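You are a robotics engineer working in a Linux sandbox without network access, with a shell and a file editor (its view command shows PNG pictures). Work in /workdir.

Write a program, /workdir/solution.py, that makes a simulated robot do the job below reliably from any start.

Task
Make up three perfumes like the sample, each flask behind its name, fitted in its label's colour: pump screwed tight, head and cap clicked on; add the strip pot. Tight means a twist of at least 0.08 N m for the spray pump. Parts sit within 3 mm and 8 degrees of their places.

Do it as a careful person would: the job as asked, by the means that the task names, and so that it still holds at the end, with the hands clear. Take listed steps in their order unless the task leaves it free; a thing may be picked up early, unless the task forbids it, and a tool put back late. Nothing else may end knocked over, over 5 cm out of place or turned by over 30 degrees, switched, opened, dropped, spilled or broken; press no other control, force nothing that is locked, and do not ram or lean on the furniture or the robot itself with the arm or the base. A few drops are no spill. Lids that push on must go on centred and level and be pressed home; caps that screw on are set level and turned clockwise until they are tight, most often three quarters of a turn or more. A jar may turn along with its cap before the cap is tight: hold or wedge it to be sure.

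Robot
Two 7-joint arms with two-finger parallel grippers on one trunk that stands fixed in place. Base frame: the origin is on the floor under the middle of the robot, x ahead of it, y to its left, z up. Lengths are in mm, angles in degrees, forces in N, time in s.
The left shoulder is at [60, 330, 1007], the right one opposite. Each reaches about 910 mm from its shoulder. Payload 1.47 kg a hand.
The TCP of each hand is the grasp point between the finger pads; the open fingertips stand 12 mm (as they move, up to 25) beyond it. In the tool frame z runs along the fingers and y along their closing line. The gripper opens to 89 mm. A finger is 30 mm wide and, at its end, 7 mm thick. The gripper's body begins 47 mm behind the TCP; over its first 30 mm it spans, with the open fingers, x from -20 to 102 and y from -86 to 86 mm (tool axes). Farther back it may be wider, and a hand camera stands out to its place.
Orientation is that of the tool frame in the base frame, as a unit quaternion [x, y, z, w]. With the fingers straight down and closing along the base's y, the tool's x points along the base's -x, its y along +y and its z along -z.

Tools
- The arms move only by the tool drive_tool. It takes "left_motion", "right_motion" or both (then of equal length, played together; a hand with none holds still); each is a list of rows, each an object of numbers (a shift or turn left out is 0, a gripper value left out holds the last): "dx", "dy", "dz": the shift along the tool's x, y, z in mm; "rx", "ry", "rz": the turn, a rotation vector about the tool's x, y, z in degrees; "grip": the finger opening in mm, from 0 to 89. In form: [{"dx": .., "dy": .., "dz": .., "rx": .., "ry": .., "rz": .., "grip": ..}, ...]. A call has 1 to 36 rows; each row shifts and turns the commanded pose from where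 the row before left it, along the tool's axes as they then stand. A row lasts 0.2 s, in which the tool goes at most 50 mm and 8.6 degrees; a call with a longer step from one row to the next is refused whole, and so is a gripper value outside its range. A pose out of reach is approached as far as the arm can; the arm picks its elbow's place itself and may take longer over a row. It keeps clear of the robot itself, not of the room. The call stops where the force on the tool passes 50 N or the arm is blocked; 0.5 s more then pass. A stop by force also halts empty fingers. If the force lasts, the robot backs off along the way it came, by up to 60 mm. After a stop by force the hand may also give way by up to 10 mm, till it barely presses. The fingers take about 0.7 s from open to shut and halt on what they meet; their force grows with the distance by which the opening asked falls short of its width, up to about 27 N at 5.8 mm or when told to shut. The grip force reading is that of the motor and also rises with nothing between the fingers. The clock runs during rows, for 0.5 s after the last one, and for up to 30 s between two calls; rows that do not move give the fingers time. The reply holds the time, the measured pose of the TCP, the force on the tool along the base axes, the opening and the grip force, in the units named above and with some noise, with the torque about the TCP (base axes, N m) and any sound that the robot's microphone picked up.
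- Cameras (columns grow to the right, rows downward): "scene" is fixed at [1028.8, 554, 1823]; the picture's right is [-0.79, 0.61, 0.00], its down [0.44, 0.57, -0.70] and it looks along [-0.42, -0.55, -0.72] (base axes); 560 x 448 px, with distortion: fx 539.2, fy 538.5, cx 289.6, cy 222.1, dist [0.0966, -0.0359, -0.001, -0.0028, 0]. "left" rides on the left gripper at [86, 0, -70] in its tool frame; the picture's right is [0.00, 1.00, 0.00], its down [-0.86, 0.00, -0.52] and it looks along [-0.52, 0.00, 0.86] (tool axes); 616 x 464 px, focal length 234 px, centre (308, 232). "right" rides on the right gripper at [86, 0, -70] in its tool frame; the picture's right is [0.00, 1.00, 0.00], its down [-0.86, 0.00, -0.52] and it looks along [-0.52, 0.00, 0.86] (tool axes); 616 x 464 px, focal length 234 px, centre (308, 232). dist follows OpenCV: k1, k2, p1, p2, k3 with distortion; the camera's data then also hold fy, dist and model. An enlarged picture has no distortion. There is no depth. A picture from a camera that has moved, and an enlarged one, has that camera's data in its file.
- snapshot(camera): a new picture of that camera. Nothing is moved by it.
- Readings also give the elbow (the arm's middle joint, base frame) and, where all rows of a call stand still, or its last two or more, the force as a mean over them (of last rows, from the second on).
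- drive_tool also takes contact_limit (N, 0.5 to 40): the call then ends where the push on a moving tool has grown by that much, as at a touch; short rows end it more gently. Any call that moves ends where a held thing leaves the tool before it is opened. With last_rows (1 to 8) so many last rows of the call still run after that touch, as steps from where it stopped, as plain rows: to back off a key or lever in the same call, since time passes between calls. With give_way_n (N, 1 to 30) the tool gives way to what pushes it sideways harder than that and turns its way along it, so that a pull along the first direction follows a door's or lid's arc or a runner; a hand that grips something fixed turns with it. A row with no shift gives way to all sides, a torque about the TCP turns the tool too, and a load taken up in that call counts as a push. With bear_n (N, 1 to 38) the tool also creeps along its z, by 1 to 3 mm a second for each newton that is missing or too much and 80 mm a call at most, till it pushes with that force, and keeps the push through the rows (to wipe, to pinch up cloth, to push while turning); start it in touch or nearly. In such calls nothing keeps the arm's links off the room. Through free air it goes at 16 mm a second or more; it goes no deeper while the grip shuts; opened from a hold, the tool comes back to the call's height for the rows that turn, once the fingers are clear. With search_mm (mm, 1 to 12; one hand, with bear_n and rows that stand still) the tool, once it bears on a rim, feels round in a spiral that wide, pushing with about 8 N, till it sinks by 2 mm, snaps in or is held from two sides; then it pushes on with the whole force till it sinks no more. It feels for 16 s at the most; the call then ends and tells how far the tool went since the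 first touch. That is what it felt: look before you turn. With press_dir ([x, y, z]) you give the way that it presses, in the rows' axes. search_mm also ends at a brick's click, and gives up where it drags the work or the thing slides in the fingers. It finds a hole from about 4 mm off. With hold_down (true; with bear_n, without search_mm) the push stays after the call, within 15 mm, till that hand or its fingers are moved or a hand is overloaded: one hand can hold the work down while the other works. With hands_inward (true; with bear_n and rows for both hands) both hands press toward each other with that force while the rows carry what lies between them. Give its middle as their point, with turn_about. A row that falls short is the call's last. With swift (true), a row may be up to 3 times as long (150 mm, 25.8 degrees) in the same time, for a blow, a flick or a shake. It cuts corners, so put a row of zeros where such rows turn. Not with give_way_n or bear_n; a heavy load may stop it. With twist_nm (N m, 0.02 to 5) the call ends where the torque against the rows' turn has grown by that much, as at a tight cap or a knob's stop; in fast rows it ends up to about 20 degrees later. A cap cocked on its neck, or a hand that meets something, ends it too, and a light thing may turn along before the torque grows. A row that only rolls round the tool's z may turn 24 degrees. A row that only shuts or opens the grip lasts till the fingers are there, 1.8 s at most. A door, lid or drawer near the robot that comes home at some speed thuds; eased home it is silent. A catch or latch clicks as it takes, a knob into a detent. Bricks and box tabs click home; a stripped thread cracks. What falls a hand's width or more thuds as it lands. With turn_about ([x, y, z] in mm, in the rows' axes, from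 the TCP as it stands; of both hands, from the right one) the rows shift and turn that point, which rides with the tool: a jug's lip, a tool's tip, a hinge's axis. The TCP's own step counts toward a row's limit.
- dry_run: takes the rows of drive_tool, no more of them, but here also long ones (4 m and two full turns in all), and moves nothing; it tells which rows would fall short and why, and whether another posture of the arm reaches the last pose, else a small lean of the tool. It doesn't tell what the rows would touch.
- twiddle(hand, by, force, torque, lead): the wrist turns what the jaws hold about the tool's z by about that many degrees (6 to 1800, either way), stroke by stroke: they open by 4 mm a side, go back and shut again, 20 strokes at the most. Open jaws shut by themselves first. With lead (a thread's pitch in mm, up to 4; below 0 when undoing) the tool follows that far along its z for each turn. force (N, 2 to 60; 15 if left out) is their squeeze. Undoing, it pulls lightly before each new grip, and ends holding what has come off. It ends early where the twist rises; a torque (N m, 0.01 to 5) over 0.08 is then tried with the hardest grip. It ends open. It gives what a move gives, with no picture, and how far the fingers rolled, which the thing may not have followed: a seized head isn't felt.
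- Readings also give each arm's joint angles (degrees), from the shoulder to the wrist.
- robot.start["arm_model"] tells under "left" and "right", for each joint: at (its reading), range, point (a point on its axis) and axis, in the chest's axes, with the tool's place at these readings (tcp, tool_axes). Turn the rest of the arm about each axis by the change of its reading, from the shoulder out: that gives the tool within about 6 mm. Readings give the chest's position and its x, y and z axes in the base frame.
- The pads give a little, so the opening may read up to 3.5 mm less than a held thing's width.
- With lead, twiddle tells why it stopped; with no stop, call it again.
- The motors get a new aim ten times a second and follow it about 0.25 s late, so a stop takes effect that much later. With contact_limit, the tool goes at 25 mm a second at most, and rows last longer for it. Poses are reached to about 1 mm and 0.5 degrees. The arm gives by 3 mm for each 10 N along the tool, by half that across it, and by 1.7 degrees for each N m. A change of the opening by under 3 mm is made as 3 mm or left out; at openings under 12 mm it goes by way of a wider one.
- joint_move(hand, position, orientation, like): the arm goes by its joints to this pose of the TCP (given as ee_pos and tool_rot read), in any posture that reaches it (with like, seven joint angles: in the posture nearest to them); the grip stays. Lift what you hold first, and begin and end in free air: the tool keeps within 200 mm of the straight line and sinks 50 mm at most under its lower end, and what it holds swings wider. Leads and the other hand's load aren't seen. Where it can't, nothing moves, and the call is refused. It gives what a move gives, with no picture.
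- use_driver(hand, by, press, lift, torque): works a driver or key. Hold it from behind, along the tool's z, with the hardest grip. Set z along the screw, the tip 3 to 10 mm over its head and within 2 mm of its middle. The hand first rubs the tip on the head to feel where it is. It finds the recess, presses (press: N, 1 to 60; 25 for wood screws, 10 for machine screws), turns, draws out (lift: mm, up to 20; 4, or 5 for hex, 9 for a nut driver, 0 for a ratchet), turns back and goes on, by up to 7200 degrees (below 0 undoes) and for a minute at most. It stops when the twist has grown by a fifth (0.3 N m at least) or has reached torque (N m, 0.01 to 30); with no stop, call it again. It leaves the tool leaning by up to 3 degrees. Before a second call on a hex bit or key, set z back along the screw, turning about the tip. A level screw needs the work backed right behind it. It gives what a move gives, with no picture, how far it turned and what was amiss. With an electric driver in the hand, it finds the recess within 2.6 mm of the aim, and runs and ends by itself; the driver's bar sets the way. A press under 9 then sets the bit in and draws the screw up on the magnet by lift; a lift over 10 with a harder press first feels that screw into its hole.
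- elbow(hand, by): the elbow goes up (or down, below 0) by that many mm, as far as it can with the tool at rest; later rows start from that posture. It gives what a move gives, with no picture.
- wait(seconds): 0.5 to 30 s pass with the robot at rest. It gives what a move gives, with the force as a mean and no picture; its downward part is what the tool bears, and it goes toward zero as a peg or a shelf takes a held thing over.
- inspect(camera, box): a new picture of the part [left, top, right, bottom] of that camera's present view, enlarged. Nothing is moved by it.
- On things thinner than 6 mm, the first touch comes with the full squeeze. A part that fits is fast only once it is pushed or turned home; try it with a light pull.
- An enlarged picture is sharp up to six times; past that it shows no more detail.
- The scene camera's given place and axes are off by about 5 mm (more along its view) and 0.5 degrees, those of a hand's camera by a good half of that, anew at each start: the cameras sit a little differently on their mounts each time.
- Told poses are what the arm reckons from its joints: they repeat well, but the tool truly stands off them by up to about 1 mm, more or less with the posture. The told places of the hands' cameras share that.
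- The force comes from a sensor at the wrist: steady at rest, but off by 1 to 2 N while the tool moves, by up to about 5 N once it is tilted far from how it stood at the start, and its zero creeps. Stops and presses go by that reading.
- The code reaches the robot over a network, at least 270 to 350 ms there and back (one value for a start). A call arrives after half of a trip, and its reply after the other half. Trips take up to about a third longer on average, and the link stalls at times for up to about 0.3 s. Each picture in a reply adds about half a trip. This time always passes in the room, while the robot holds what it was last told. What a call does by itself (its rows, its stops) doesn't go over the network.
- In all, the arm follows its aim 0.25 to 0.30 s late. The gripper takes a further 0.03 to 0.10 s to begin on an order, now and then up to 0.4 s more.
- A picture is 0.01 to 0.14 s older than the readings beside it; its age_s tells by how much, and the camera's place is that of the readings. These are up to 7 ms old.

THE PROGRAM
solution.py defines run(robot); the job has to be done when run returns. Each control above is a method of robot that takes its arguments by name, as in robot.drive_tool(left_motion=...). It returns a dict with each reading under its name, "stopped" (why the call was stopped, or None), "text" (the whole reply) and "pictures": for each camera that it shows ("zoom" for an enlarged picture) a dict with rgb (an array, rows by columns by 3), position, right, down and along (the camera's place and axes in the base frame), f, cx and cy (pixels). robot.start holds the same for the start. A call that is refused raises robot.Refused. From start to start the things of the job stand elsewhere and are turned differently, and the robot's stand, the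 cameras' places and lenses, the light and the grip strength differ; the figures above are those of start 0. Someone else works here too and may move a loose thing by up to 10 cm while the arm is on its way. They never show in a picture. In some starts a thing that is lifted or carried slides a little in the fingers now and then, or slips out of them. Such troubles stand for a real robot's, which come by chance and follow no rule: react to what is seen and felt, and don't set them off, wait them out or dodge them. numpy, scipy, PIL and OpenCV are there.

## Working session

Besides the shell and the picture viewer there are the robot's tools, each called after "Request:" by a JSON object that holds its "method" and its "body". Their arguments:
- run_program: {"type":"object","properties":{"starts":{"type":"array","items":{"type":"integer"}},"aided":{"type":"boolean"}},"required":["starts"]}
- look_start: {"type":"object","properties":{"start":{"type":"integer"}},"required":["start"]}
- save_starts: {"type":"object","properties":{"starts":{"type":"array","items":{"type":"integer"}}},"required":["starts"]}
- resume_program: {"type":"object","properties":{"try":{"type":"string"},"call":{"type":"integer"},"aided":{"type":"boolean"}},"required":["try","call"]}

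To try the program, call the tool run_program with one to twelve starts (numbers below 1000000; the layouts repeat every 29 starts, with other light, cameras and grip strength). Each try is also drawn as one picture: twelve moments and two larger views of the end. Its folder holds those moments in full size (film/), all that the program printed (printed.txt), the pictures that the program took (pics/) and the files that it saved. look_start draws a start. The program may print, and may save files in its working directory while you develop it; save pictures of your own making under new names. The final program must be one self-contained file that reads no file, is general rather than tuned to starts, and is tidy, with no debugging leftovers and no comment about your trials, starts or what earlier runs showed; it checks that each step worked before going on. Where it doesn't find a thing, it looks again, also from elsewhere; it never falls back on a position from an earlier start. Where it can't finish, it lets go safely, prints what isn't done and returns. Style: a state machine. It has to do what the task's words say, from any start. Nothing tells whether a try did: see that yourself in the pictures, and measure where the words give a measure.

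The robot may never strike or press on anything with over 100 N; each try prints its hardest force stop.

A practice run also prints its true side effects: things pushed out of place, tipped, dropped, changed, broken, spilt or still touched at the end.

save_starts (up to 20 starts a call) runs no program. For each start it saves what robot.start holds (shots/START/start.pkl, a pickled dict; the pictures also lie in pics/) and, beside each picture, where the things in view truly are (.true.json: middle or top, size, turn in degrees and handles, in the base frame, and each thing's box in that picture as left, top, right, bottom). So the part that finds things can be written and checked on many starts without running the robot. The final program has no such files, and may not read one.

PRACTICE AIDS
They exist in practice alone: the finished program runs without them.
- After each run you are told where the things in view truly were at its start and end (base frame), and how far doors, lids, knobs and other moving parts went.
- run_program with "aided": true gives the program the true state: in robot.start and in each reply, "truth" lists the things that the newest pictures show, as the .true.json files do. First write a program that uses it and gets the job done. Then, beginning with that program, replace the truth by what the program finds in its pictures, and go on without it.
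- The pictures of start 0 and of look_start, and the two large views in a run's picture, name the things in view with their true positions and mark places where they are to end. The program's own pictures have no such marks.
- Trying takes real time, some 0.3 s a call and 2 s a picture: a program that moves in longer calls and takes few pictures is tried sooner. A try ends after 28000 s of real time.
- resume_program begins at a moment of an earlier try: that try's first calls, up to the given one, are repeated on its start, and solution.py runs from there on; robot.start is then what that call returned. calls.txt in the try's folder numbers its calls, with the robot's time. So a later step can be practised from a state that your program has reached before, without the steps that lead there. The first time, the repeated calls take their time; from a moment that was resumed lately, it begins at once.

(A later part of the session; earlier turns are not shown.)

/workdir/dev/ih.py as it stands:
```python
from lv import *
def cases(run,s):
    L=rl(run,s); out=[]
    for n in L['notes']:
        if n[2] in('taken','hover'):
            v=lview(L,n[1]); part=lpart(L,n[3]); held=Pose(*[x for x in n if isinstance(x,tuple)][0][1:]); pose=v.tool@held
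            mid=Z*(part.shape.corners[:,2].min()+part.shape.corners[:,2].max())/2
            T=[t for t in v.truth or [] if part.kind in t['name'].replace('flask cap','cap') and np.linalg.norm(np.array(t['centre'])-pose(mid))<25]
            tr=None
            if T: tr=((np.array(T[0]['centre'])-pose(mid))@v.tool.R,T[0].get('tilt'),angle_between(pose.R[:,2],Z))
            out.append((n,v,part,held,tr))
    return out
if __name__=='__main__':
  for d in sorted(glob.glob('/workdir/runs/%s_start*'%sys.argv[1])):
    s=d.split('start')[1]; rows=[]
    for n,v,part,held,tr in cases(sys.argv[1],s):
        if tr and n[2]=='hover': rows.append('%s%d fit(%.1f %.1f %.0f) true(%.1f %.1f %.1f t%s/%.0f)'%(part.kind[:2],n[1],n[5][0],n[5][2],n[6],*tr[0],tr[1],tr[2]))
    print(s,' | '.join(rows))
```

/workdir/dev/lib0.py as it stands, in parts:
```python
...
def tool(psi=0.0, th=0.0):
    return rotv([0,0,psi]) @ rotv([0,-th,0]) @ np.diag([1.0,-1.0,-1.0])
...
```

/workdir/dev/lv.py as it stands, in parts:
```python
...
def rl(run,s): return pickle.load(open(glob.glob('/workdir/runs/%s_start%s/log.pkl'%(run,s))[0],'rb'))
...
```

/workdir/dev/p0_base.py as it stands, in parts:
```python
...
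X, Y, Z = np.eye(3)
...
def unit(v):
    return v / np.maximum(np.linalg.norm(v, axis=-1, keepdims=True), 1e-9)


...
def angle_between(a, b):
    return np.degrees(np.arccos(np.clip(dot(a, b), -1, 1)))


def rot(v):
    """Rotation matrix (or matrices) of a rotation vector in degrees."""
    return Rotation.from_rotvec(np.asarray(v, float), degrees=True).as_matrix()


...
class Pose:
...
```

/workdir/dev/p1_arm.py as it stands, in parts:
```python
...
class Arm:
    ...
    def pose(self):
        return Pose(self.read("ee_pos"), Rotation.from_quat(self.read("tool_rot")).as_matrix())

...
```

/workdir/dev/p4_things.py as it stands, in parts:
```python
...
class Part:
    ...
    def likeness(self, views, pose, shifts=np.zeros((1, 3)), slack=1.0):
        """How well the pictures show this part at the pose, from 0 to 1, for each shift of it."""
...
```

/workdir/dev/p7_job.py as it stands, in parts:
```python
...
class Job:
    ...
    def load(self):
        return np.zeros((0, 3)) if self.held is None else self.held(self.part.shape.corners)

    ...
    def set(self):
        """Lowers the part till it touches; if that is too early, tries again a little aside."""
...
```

```bash
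cd /workdir/dev && cat > st.py <<'E'
from ih import *
import collections
run=sys.argv[1]; S=collections.defaultdict(list)
for d in sorted(glob.glob('/workdir/runs/%s_start*'%run)):
    s=d.split('start')[1]; L=rl(run,s); last=None; att=collections.Counter()
    for n in L['notes']:
        if n[2] in('look','over','around','check'): S[n[2],n[3].split()[-1]].append((round(float(n[4]),2),s,n[1],np.round(n[5],1)))
        if n[2]=='set': att[n[3]]+=1; S['gap',n[3].split()[-1]].append(round(float(n[5][2]),1))
        if n[2]=='ends': S['ends',n[3].split()[-1]].append(tuple(None if x is None else round(float(x),2) for x in n[4:6]))
        if n[2]=='stroke' and n[6]: S['tw',''].append((round(n[4]),round(n[5])))
    print(s,'retries',{k:v for k,v in att.items() if v>1})
    if len(sys.argv)>2:
      for n,v,part,held,tr in cases(run,s):
        if n[2]=='hover' and tr and (abs(tr[0]).max()>2.1 or abs((tr[1] or 0)-tr[2])>2.5 and part.kind!='pump' or abs((tr[1] or 0)-tr[2])>7): print('   SLIDE',part.name,n[1],'fit',n[5].round(1),round(n[6]),'true',tr[0].round(1),tr[1],round(tr[2]),'lean',round(angle_between(v.tool.R[:,2],-Z)))
for k,v in sorted(S.items()):
    if k[0] in('gap','tw'): print(k,sorted(v))
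    elif k[0]=='ends': print(k,sorted(set(v),key=str))
    else: print(k,'low',[x[:3] for x in sorted(v,key=lambda x:x[0])[:3]],'maxoff',max(v,key=lambda x:np.linalg.norm(x[3]))[1:])
E
python3 st.py 017 1 | sed 's/np.float64//g; s/array//g' | cut -c1-420
```

```text
11 retries {'black pump': 3, 'red pump': 5}
   SLIDE yellow glass flask 45 fit [-1.   0.3  2.9] 1 true [-1.6  1.3  2.2] 0 0 lean 10
   SLIDE red cap 105 fit [-0.2  0.9  0.6] 1 true [-0.2  2.2  1.2] 0 0 lean 30
12 retries {'gold pump': 3, 'black pump': 3, 'red pump': 3}
   SLIDE gold pump 41 fit [-3.  -1.6  0.3] 0 true [-2.7 -1.6 -1.2] 1 0 lean 20
19 retries {'black pump': 3, 'strip pot': 2}
   SLIDE blue glass flask 29 fit [0.2 0.1 1. ] 5 true [-0.7  0.4  4.9] 0 0 lean 10
20 retries {'gold pump': 5, 'red pump': 2, 'gold cap': 3, 'black cap': 2}
22 retries {'gold pump': 2, 'black pump': 2, 'red pump': 2, 'strip pot': 2}
   SLIDE gold pump 39 fit [-0.9 -1.6  0.3] 0 true [-1.7 -2.7 -0. ] 0 0 lean 20
4 retries {'black pump': 2, 'red pump': 2, 'gold cap': 2, 'strip pot': 2}
5 retries {'gold pump': 3, 'black pump': 3, 'red pump': 2, 'strip pot': 3}
7 retries {}
8 retries {'yellow glass flask': 3, 'black pump': 2, 'red pump': 2, 'strip pot': 2}
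   SLIDE red pump 57 fit [-1.4  0.  -1.4] 1 true [-0.  -0.3 -2.4] 0 0 lean 1
9 retries {'gold cap': 2}
   SLIDE red cap 98 fit [0.6 0.2 0.6] 0 true [0.8 0.1 2.1] 0 0 lean 10
('around', 'cap') low [(0.64, '7', 83), (0.7, '4', 96), (0.87, '20', 135)] maxoff ('7', 83, ([-4.3,  0.1,  0. ]))
('around', 'flask') low [(0.41, '9', 21), (0.68, '4', 21), (0.73, '11', 31)] maxoff ('9', 21, ([-4. , -0.1, -0. ]))
('around', 'head') low [(0.38, '8', 73), (0.6, '8', 67), (0.69, '19', 65)] maxoff ('20', 66, ([-0.3, -2. , -0. ]))
('around', 'pot') low [(0.67, '22', 98), (0.69, '8', 99), (0.7, '19', 97)] maxoff ('19', 102, ([-1.6, -1.9,  0. ]))
('around', 'pump') low [(0.6, '5', 47), (0.64, '9', 45), (0.68, '4', 45)] maxoff ('20', 55, ([ 0. ,  1.6, -0. ]))
('check', 'cap') low [(0.77, '11', 100), (0.8, '7', 78), (0.82, '19', 80)] maxoff ('20', 144, ([ 2.2, -1.6,  0.2]))
('check', 'flask') low [(0.79, '11', 46), (0.8, '22', 22), (0.82, '19', 36)] maxoff ('8', 26, ([-1.7, -0.2, -0.9]))
('check', 'head') low [(0.4, '22', 67), (0.45, '8', 64), (0.46, '11', 82)] maxoff ('20', 81, ([-1.2,  1.5, -0.1]))
('check', 'pot') low [(0.64, '4', 118), (0.7, '7', 98), (0.71, '20', 150)] maxoff ('11', 112, ([-1.6, -1.7,  0.8]))
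('check', 'pump') low [(0.5, '11', 52), (0.5, '9', 42), (0.51, '22', 41)] maxoff ('19', 56, ([ 0.1, -1.2, -0.6]))
('ends', 'cap') [(0.01, None), (0.02, None), (0.03, None), (0.04, 0.44), (0.04, 0.58), (0.04, None), (0.05, None), (0.06, 0.44), (0.09, 0.6), (0.1, 0.6), (0.15, 0.57), (0.25, 0.64), (0.49, 0.1), (0.55, 0.04), (0.6, 0.02), (0.65, 0.06), (0.7, 0.06), (0.74, 0.08)]
('ends', 'head') [(0.01, None), (0.02, None), (0.03, None)]
('gap', 'cap') [-8.6, -7.1, -6.9, -6.8, -6.4, -6.4, -6.2, -6.1, -6.1, -6.1, -5.9, -5.9, -5.7, -5.6, -5.6, -5.6, -5.5, -5.2, -4.7, -1.9, -1.8, -1.0, -0.9, -0.9, -0.7, -0.5, -0.4, -0.2, -0.2, 0.0, -0.0, 0.1, 0.2, 0.4, 0.5]
('gap', 'flask') [-0.2, -0.2, -0.1, 0.0, 0.0, 0.1, 0.1, 0.1, 0.1, 0.1, 0.1, 0.1, 0.2, 0.2, 0.3, 0.3, 0.3, 0.3, 0.3, 0.3, 0.3, 0.4, 0.4, 0.5, 0.5, 0.6, 2.1, 2.3, 4.3, 4.6, 9.8, 14.1]
('gap', 'head') [-2.2, -2.0, -1.9, -1.7, -1.6, -1.6, -1.5, -1.4, -1.3, -0.8, -0.8, -0.6, -0.5, -0.4, -0.3, -0.2, -0.2, -0.2, -0.1, -0.1, -0.1, -0.0, -0.0, 0.1, 0.2, 0.2, 0.2, 0.2, 0.4, 0.5]
('gap', 'pot') [-0.3, -0.3, -0.1, -0.1, -0.1, 0.1, 0.1, 0.2, 0.2, 0.2, 0.3, 0.5, 0.6, 12.4, 12.5, 12.8]
('gap', 'pump') [-1.7, -1.5, -0.5, -0.4, -0.4, -0.3, -0.3, -0.2, -0.2, -0.2, -0.2, -0.1, -0.1, -0.1, 0.0, 0.0, -0.0, 0.0, -0.0, 0.0, -0.0, 0.1, 0.1, 0.2, 0.2, 0.2, 0.2, 0.3, 0.3, 0.4, 0.4, 2.1, 3.0, 3.1, 3.2, 3.3, 3.5, 3.5, 3.6, 3.6, 3.7, 3.8, 3.9, 3.9, 3.9, 4.0, 4.0, 4.0, 4.1, 4.1, 4.2, 4.2, 4.3, 4.4, 4.5, 4.5, 4.7, 4.8, 4.9, 5.0, 5.4]
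('look', 'cap') low [(0.7, '7', 81), (0.73, '4', 94), (0.75, '20', 133)] maxoff ('12', 81, ([-3.2,  0.6,  0.3]))
('look', 'flask') low [(0.95, '11', 41), (0.95, '5', 25), (0.95, '9', 19)] maxoff ('5', 31, ([-0.7, -0.2,  0.1]))
('look', 'head') low [(0.99, '11', 77), (0.99, '12', 67), (0.99, '19', 63)] maxoff ('19', 57, ([-0.6,  1.1, -0. ]))
('look', 'pot') low [(0.86, '22', 96), (0.86, '8', 97), (0.87, '19', 95)] maxoff ('19', 100, ([-4.6,  4.5,  0.1]))
('look', 'pump') low [(0.72, '20', 58), (0.91, '4', 50), (0.92, '19', 37)] maxoff ('20', 58, ([-1.8,  1.5, -0. ]))
('over', 'cap') low [(0.48, '7', 82), (0.62, '4', 95), (0.83, '8', 92)] maxoff ('20', 113, ([-2. , -1.3,  0. ]))
('over', 'flask') low [(0.8, '11', 30), (0.83, '5', 26), (0.88, '4', 20)] maxoff ('11', 36, ([-1.1, -0.9,  0.1]))
('over', 'head') low [(0.91, '4', 62), (0.92, '9', 56), (0.93, '5', 61)] maxoff ('20', 65, ([-0. , -1.8, -0. ]))
('over', 'pot') low [(0.81, '4', 113), (0.83, '19', 96), (0.85, '8', 98)] maxoff ('12', 102, ([-0.2,  1. ,  0. ]))
('over', 'pump') low [(0.75, '4', 44), (0.78, '20', 59), (0.8, '9', 44)] maxoff ('19', 38, ([-0.4, -0.6,  0. ]))
('tw', '') [(4, 1087), (4, 1087), (4, 1088), (5, 1085), (5, 1086), (5, 1089), (5, 1091), (6, 1083), (6, 1084), (6, 1086), (6, 1087), (6, 1087), (6, 1087), (6, 1089), (6, 1090), (7, 1081), (7, 1084), (7, 1085), (7, 1085), (7, 1086), (7, 1086), (8, 1084), (8, 1085), (8, 1087), (9, 1100), (10, 1083), (13, 1099), (13, 1102), (15, 1091), (16, 1102), (18, 1109), (24, 1074), (26, 1074), (27, 1077), (28, 1077), (28, 1077), (
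```

```bash
cd /workdir/dev && cat > t9.py <<'E'
from ih import *
import collections
def slid(part,view,pose):
    axes=view.tool.R
    g=np.array([(x,0,z) for x in np.arange(-9,9.1,1.0) for z in np.arange(-9,9.1,1.0)]); shifts=g@axes.T
    pit=np.arange(-30,31,5); poses=[Pose(pose.p,rot(axes[:,1]*a)@pose.R) for a in pit]
    sc=np.array([part.likeness([view],p,shifts,0.8) for p in poses])
    return sc,g,pit
if __name__=='__main__':
    R=[]
    for run,ss in (('016',(1,2,6)),('017',(4,8,11,12,19,20,22))):
        for s in ss:
            seen=set()
            for n,v,part,held,tr in cases(run,s):
                if n[2]=='hover' and tr and (part.name,held.p.tobytes()) not in seen:
                    seen.add((part.name,held.p.tobytes()))
                    sc,g,pit=slid(part,v,v.tool@held); ray=unit((v.tool@held).p-v.camera.p)@v.tool.R
                    R.append((run,s,n[1],part.kind,part.paint,sc,tr[0],ray,-Z@v.tool.R))
    pickle.dump((R,g,pit),open('/tmp/t9.pkl','wb'))
E
time python3 t9.py && cat > t10.py <<'E'
import pickle,numpy as np,collections
R,g,pit=pickle.load(open('/tmp/t9.pkl','rb'))
by=collections.defaultdict(list)
for run,s,i,kind,paint,sc,tr,ray,down in R:
    k,n=np.unravel_index(sc.argmax(),sc.shape)
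    near=sc[np.abs(pit)<=0][:,np.linalg.norm(g,axis=1)<1.5].max()
    by[kind].append('%s%s%.2f+%.2f(%d,%d,%d)'%('*' if abs(tr[2])>2 else '',paint[0],near,sc.max()-near,g[n][0],g[n][2],pit[k]))
for k,v in by.items(): print(k,' '.join(v))
E
python3 t10.py
```

```text
flask y0.83+0.01(-3,4,0) b0.81+0.02(-8,6,5) p0.87+0.01(7,-9,0) y0.79+0.03(-5,7,0) b0.40+0.04(2,-4,-5) p0.69+0.23(-9,9,-5) y0.89+0.02(-9,9,0) b0.83+0.00(-2,6,-10) p0.82+0.04(5,-5,0) y0.94+0.00(-4,4,0) b0.96+0.00(-8,9,0) p0.87+0.00(-8,9,0) y0.87+0.00(-9,8,0) b0.89+0.01(3,-3,0) p0.87+0.02(7,-8,0) b0.84+0.13(1,-9,-10) p0.56+0.31(-4,-9,-20) *y0.87+0.01(0,0,5) y0.89+0.01(-9,7,5) b0.83+0.01(-8,9,0) p0.85+0.00(2,-1,0) y0.89+0.00(-9,9,0) *b0.64+0.15(-3,8,-5) p0.88+0.01(-3,3,0) y0.90+0.01(9,-9,0) b0.76+0.03(9,-9,-5) p0.93+0.01(-9,9,0) y0.90+0.02(9,-9,0) b0.70+0.15(-9,-8,-30) p0.61+0.02(-8,9,0)
pump g0.55+0.15(1,-2,-5) *b0.35+0.05(6,-7,-10) b0.50+0.23(1,-2,20) r0.39+0.21(-1,1,-20) g0.48+0.14(2,-3,-10) b0.39+0.09(-9,9,-20) r0.54+0.19(-1,2,-20) g0.32+0.31(-6,8,-30) b0.56+0.08(2,-5,20) b0.46+0.17(-9,8,15) r0.36+0.05(5,-6,-25) r0.52+0.17(5,-6,20) g0.42+0.22(6,-6,-30) b0.36+0.15(-3,3,-10) r0.60+0.08(-8,9,15) r0.54+0.11(-8,6,10) g0.55+0.12(4,-4,-5) b0.41+0.07(-1,0,-10) r0.39+0.32(-5,6,-30) g0.53+0.13(3,-8,-15) b0.46+0.04(0,1,-10) r0.62+0.13(-5,4,-20) g0.46+0.25(-6,-2,-10) b0.35+0.14(-8,9,-20) r0.41+0.19(9,-9,-25) g0.54+0.13(-6,6,-15) b0.37+0.10(4,-4,-20) r0.44+0.19(-2,1,-20) g0.55+0.10(0,1,-15) b0.38+0.07(8,-9,-5) r0.52+0.01(9,-9,5) r0.53+0.26(4,-6,20) g0.46+0.14(-2,0,-15) b0.45+0.07(-8,7,-15) r0.58+0.15(-9,9,-20)
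head b0.47+0.07(8,-9,10) r0.60+0.07(-8,9,-15) g0.81+0.05(-2,3,5) g0.68+0.08(-9,9,-15) g0.62+0.04(4,-4,-10) b0.42+0.04(-1,1,10) r0.55+0.07(9,-9,10) g0.65+0.09(-6,6,-10) b0.52+0.02(-3,3,-10) r0.71+0.05(1,-2,-15) g0.67+0.09(-6,7,-15) b0.45+0.03(-6,5,5) r0.67+0.03(-9,9,-10) g0.70+0.02(-8,6,-15) b0.45+0.04(8,-8,10) r0.37+0.07(-3,4,-25) g0.65+0.06(8,-9,-10) b0.48+0.02(-9,8,20) r0.55+0.06(3,-4,-15) g0.61+0.06(-8,7,5) b0.46+0.06(-6,7,15) r0.58+0.08(5,-7,-10) g0.63+0.05(-4,4,-10) b0.43+0.07(-5,4,-20) r0.71+0.02(2,-2,-15) g0.55+0.07(2,0,-5) b0.47+0.02(-8,7,-15) r0.67+0.08(5,-5,-20) g0.68+0.04(2,-4,-15) b0.48+0.03(-2,1,-5) r0.62+0.05(-5,5,-10)
cap g0.73+0.05(8,-9,5) r0.83+0.00(9,-5,15) b0.66+0.02(8,-9,5) b0.61+0.03(5,-6,0) g0.73+0.02(-9,8,-5) b0.59+0.05(-6,9,5) r0.87+0.02(-6,8,0) g0.72+0.05(-9,8,-5) g0.69+0.02(-8,7,5) b0.75+0.04(-9,9,0) r0.72+0.08(3,-3,5) g0.81+0.00(2,-3,0) b0.72+0.02(-6,9,5) r0.70+0.00(-1,0,0) g0.81+0.00(-2,1,0) g0.67+0.08(-1,1,5) b0.66+0.05(6,-6,0) r0.73+0.10(0,6,10) g0.78+0.00(9,-9,0) b0.63+0.04(-2,5,15) r0.78+0.05(9,-9,0) g0.75+0.00(9,-8,0) b0.67+0.00(-8,9,0) r0.78+0.03(-7,8,0) g0.79+0.03(-4,3,5) b0.68+0.02(1,-2,5) r0.85+0.02(-1,3,-10) g0.63+0.04(2,-4,15) b0.59+0.01(-5,5,5) r0.88+0.01(8,-7,0) g0.75+0.06(1,-1,-5) b0.59+0.03(5,-5,0) g0.77+0.03(2,-3,0) g0.84+0.01(8,-7,10) b0.79+0.04(1,4,10) r0.77+0.04(-9,9,5)
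pot p0.73+0.01(6,-8,5) *p0.61+0.10(0,7,5) p0.82+0.00(-7,9,0) p0.70+0.02(-3,8,-10) p0.76+0.02(-4,3,0) p0.41+0.15(-6,-7,30) p0.28+0.24(0,3,5) p0.63+0.03(-8,9,0) p0.79+0.03(-4,6,0) p0.70+0.07(-8,9,5) p0.32+0.20(6,-2,5) p0.58+0.02(-7,8,5) p0.15+0.32(-6,-4,20) p0.33+0.26(3,1,5)
real	0m23.166s
user	0m22.277s
sys	0m0.825s
```

```bash
cd /workdir/dev && python3 - <<'E'
import pickle,glob,numpy as np,collections
errs=[]
for d in sorted(glob.glob('/workdir/runs/017_start*')):
    L=pickle.load(open(d+'/log.pkl','rb'))
    for c in L['calls']:
        if c['name']=='dry_run' and 'every row' not in c['extra']: print(d[-7:],c['n'],c['state'],c['extra'][:230].replace('\n',' '))
    print(d[-7:],[n[5] for n in L['notes'] if n[2]=='plan' and (n[4]>0 or float(n[5].split()[0][1:])>6)],
      'rim-accepted',[(n[3],round(n[5][2],1)) for n,m in zip(L['notes'],L['notes'][1:]) if n[2]=='set' and 'pump' in n[3] and n[5][2]>2.5 and m[2]!='hover'],
      'tw',[round(n[5]) for n in L['notes'] if n[2]=='stroke' and n[6]][::2], 'bias',np.round(L['cal']['left'][2][:2],1))
E
```

```text
start11 14 survey  left hand would fall short: row 5 (row 5: the arm is stretched; short by 9.0 mm and 10.0 degrees; no clear posture reaches the last pose from here; it does with the tool turned by [-6.0, -13.0, 5.0] degrees about the base axes)
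start11 15 survey  left hand would fall short: row 2 (row 2: the arm is stretched; short by 6.0 mm and 5.0 degrees; no clear posture reaches the last pose from here; it does with the tool turned by [-8.0, -12.0, -5.0] degrees about the base axes)
start11 [] rim-accepted [] tw [1078, 1076, 1087] bias [0.7 0.5]
start12 ['l9.3 15/-78>80/-106 w28'] rim-accepted [] tw [1081, 1080, 1078] bias [-0.2 -0.1]
start19 ['r12.6 30/-12>29/23 w30 REST'] rim-accepted [] tw [1084, 1079, 1086] bias [0.2 0.1]
start20 ['r16.3 24/-94>0/-58 w17 REST', 'r8.4 9/28>80/-86 w21', 'l6.2 30/44>59/92 w28'] rim-accepted [] tw [1077, 1083, 1080] bias [ 0.4 -0.8]
start22 14 survey  left hand would fall short: row 5 (row 5: the arm is stretched; short by 9.0 mm and 10.0 degrees; no clear posture reaches the last pose from here; it does with the tool turned by [-6.0, -13.0, 5.0] degrees about the base axes)
start22 15 survey  left hand would fall short: row 2 (row 2: the arm is stretched; short by 6.0 mm and 5.0 degrees; no clear posture reaches the last pose from here; it does with the tool turned by [-8.0, -12.0, -5.0] degrees about the base axes)
start22 ['l9.0 41/78>50/70 w28', 'l6.1 39/105>50/74 w28', 'r10.4 10/94>9/82 w30 REST'] rim-accepted [] tw [1082, 1081, 1078] bias [-0.2  0.3]
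_start4 491 plan black cap left hand would fall short: row 11, 12 (row 11: joint 1 at its end (1 is at the shoulder); short by 26.0 mm and 9.0 degrees; another posture of the arm reaches the last pose)
_start4 ['r15.4 24/-79>23/97 w17 REST', 'l7.1 9/-93>80/90 w21', 'l6.5 29/38>59/-77 w28'] rim-accepted [] tw [1083, 1079, 1077] bias [-0.3  0.1]
_start5 [] rim-accepted [] tw [1081, 1078, 1086] bias [-0.   0.2]
_start7 [] rim-accepted [] tw [1091, 1088, 1091] bias [0.5 0.2]
_start8 ['l6.2 30/9>59/80 w28', 'r12.1 12/95>0/81 w30 REST'] rim-accepted [] tw [1074, 1085, 1084] bias [-0.1  0.4]
_start9 [] rim-accepted [] tw [1077, 1083, 1074] bias [0.4 0.1]
```

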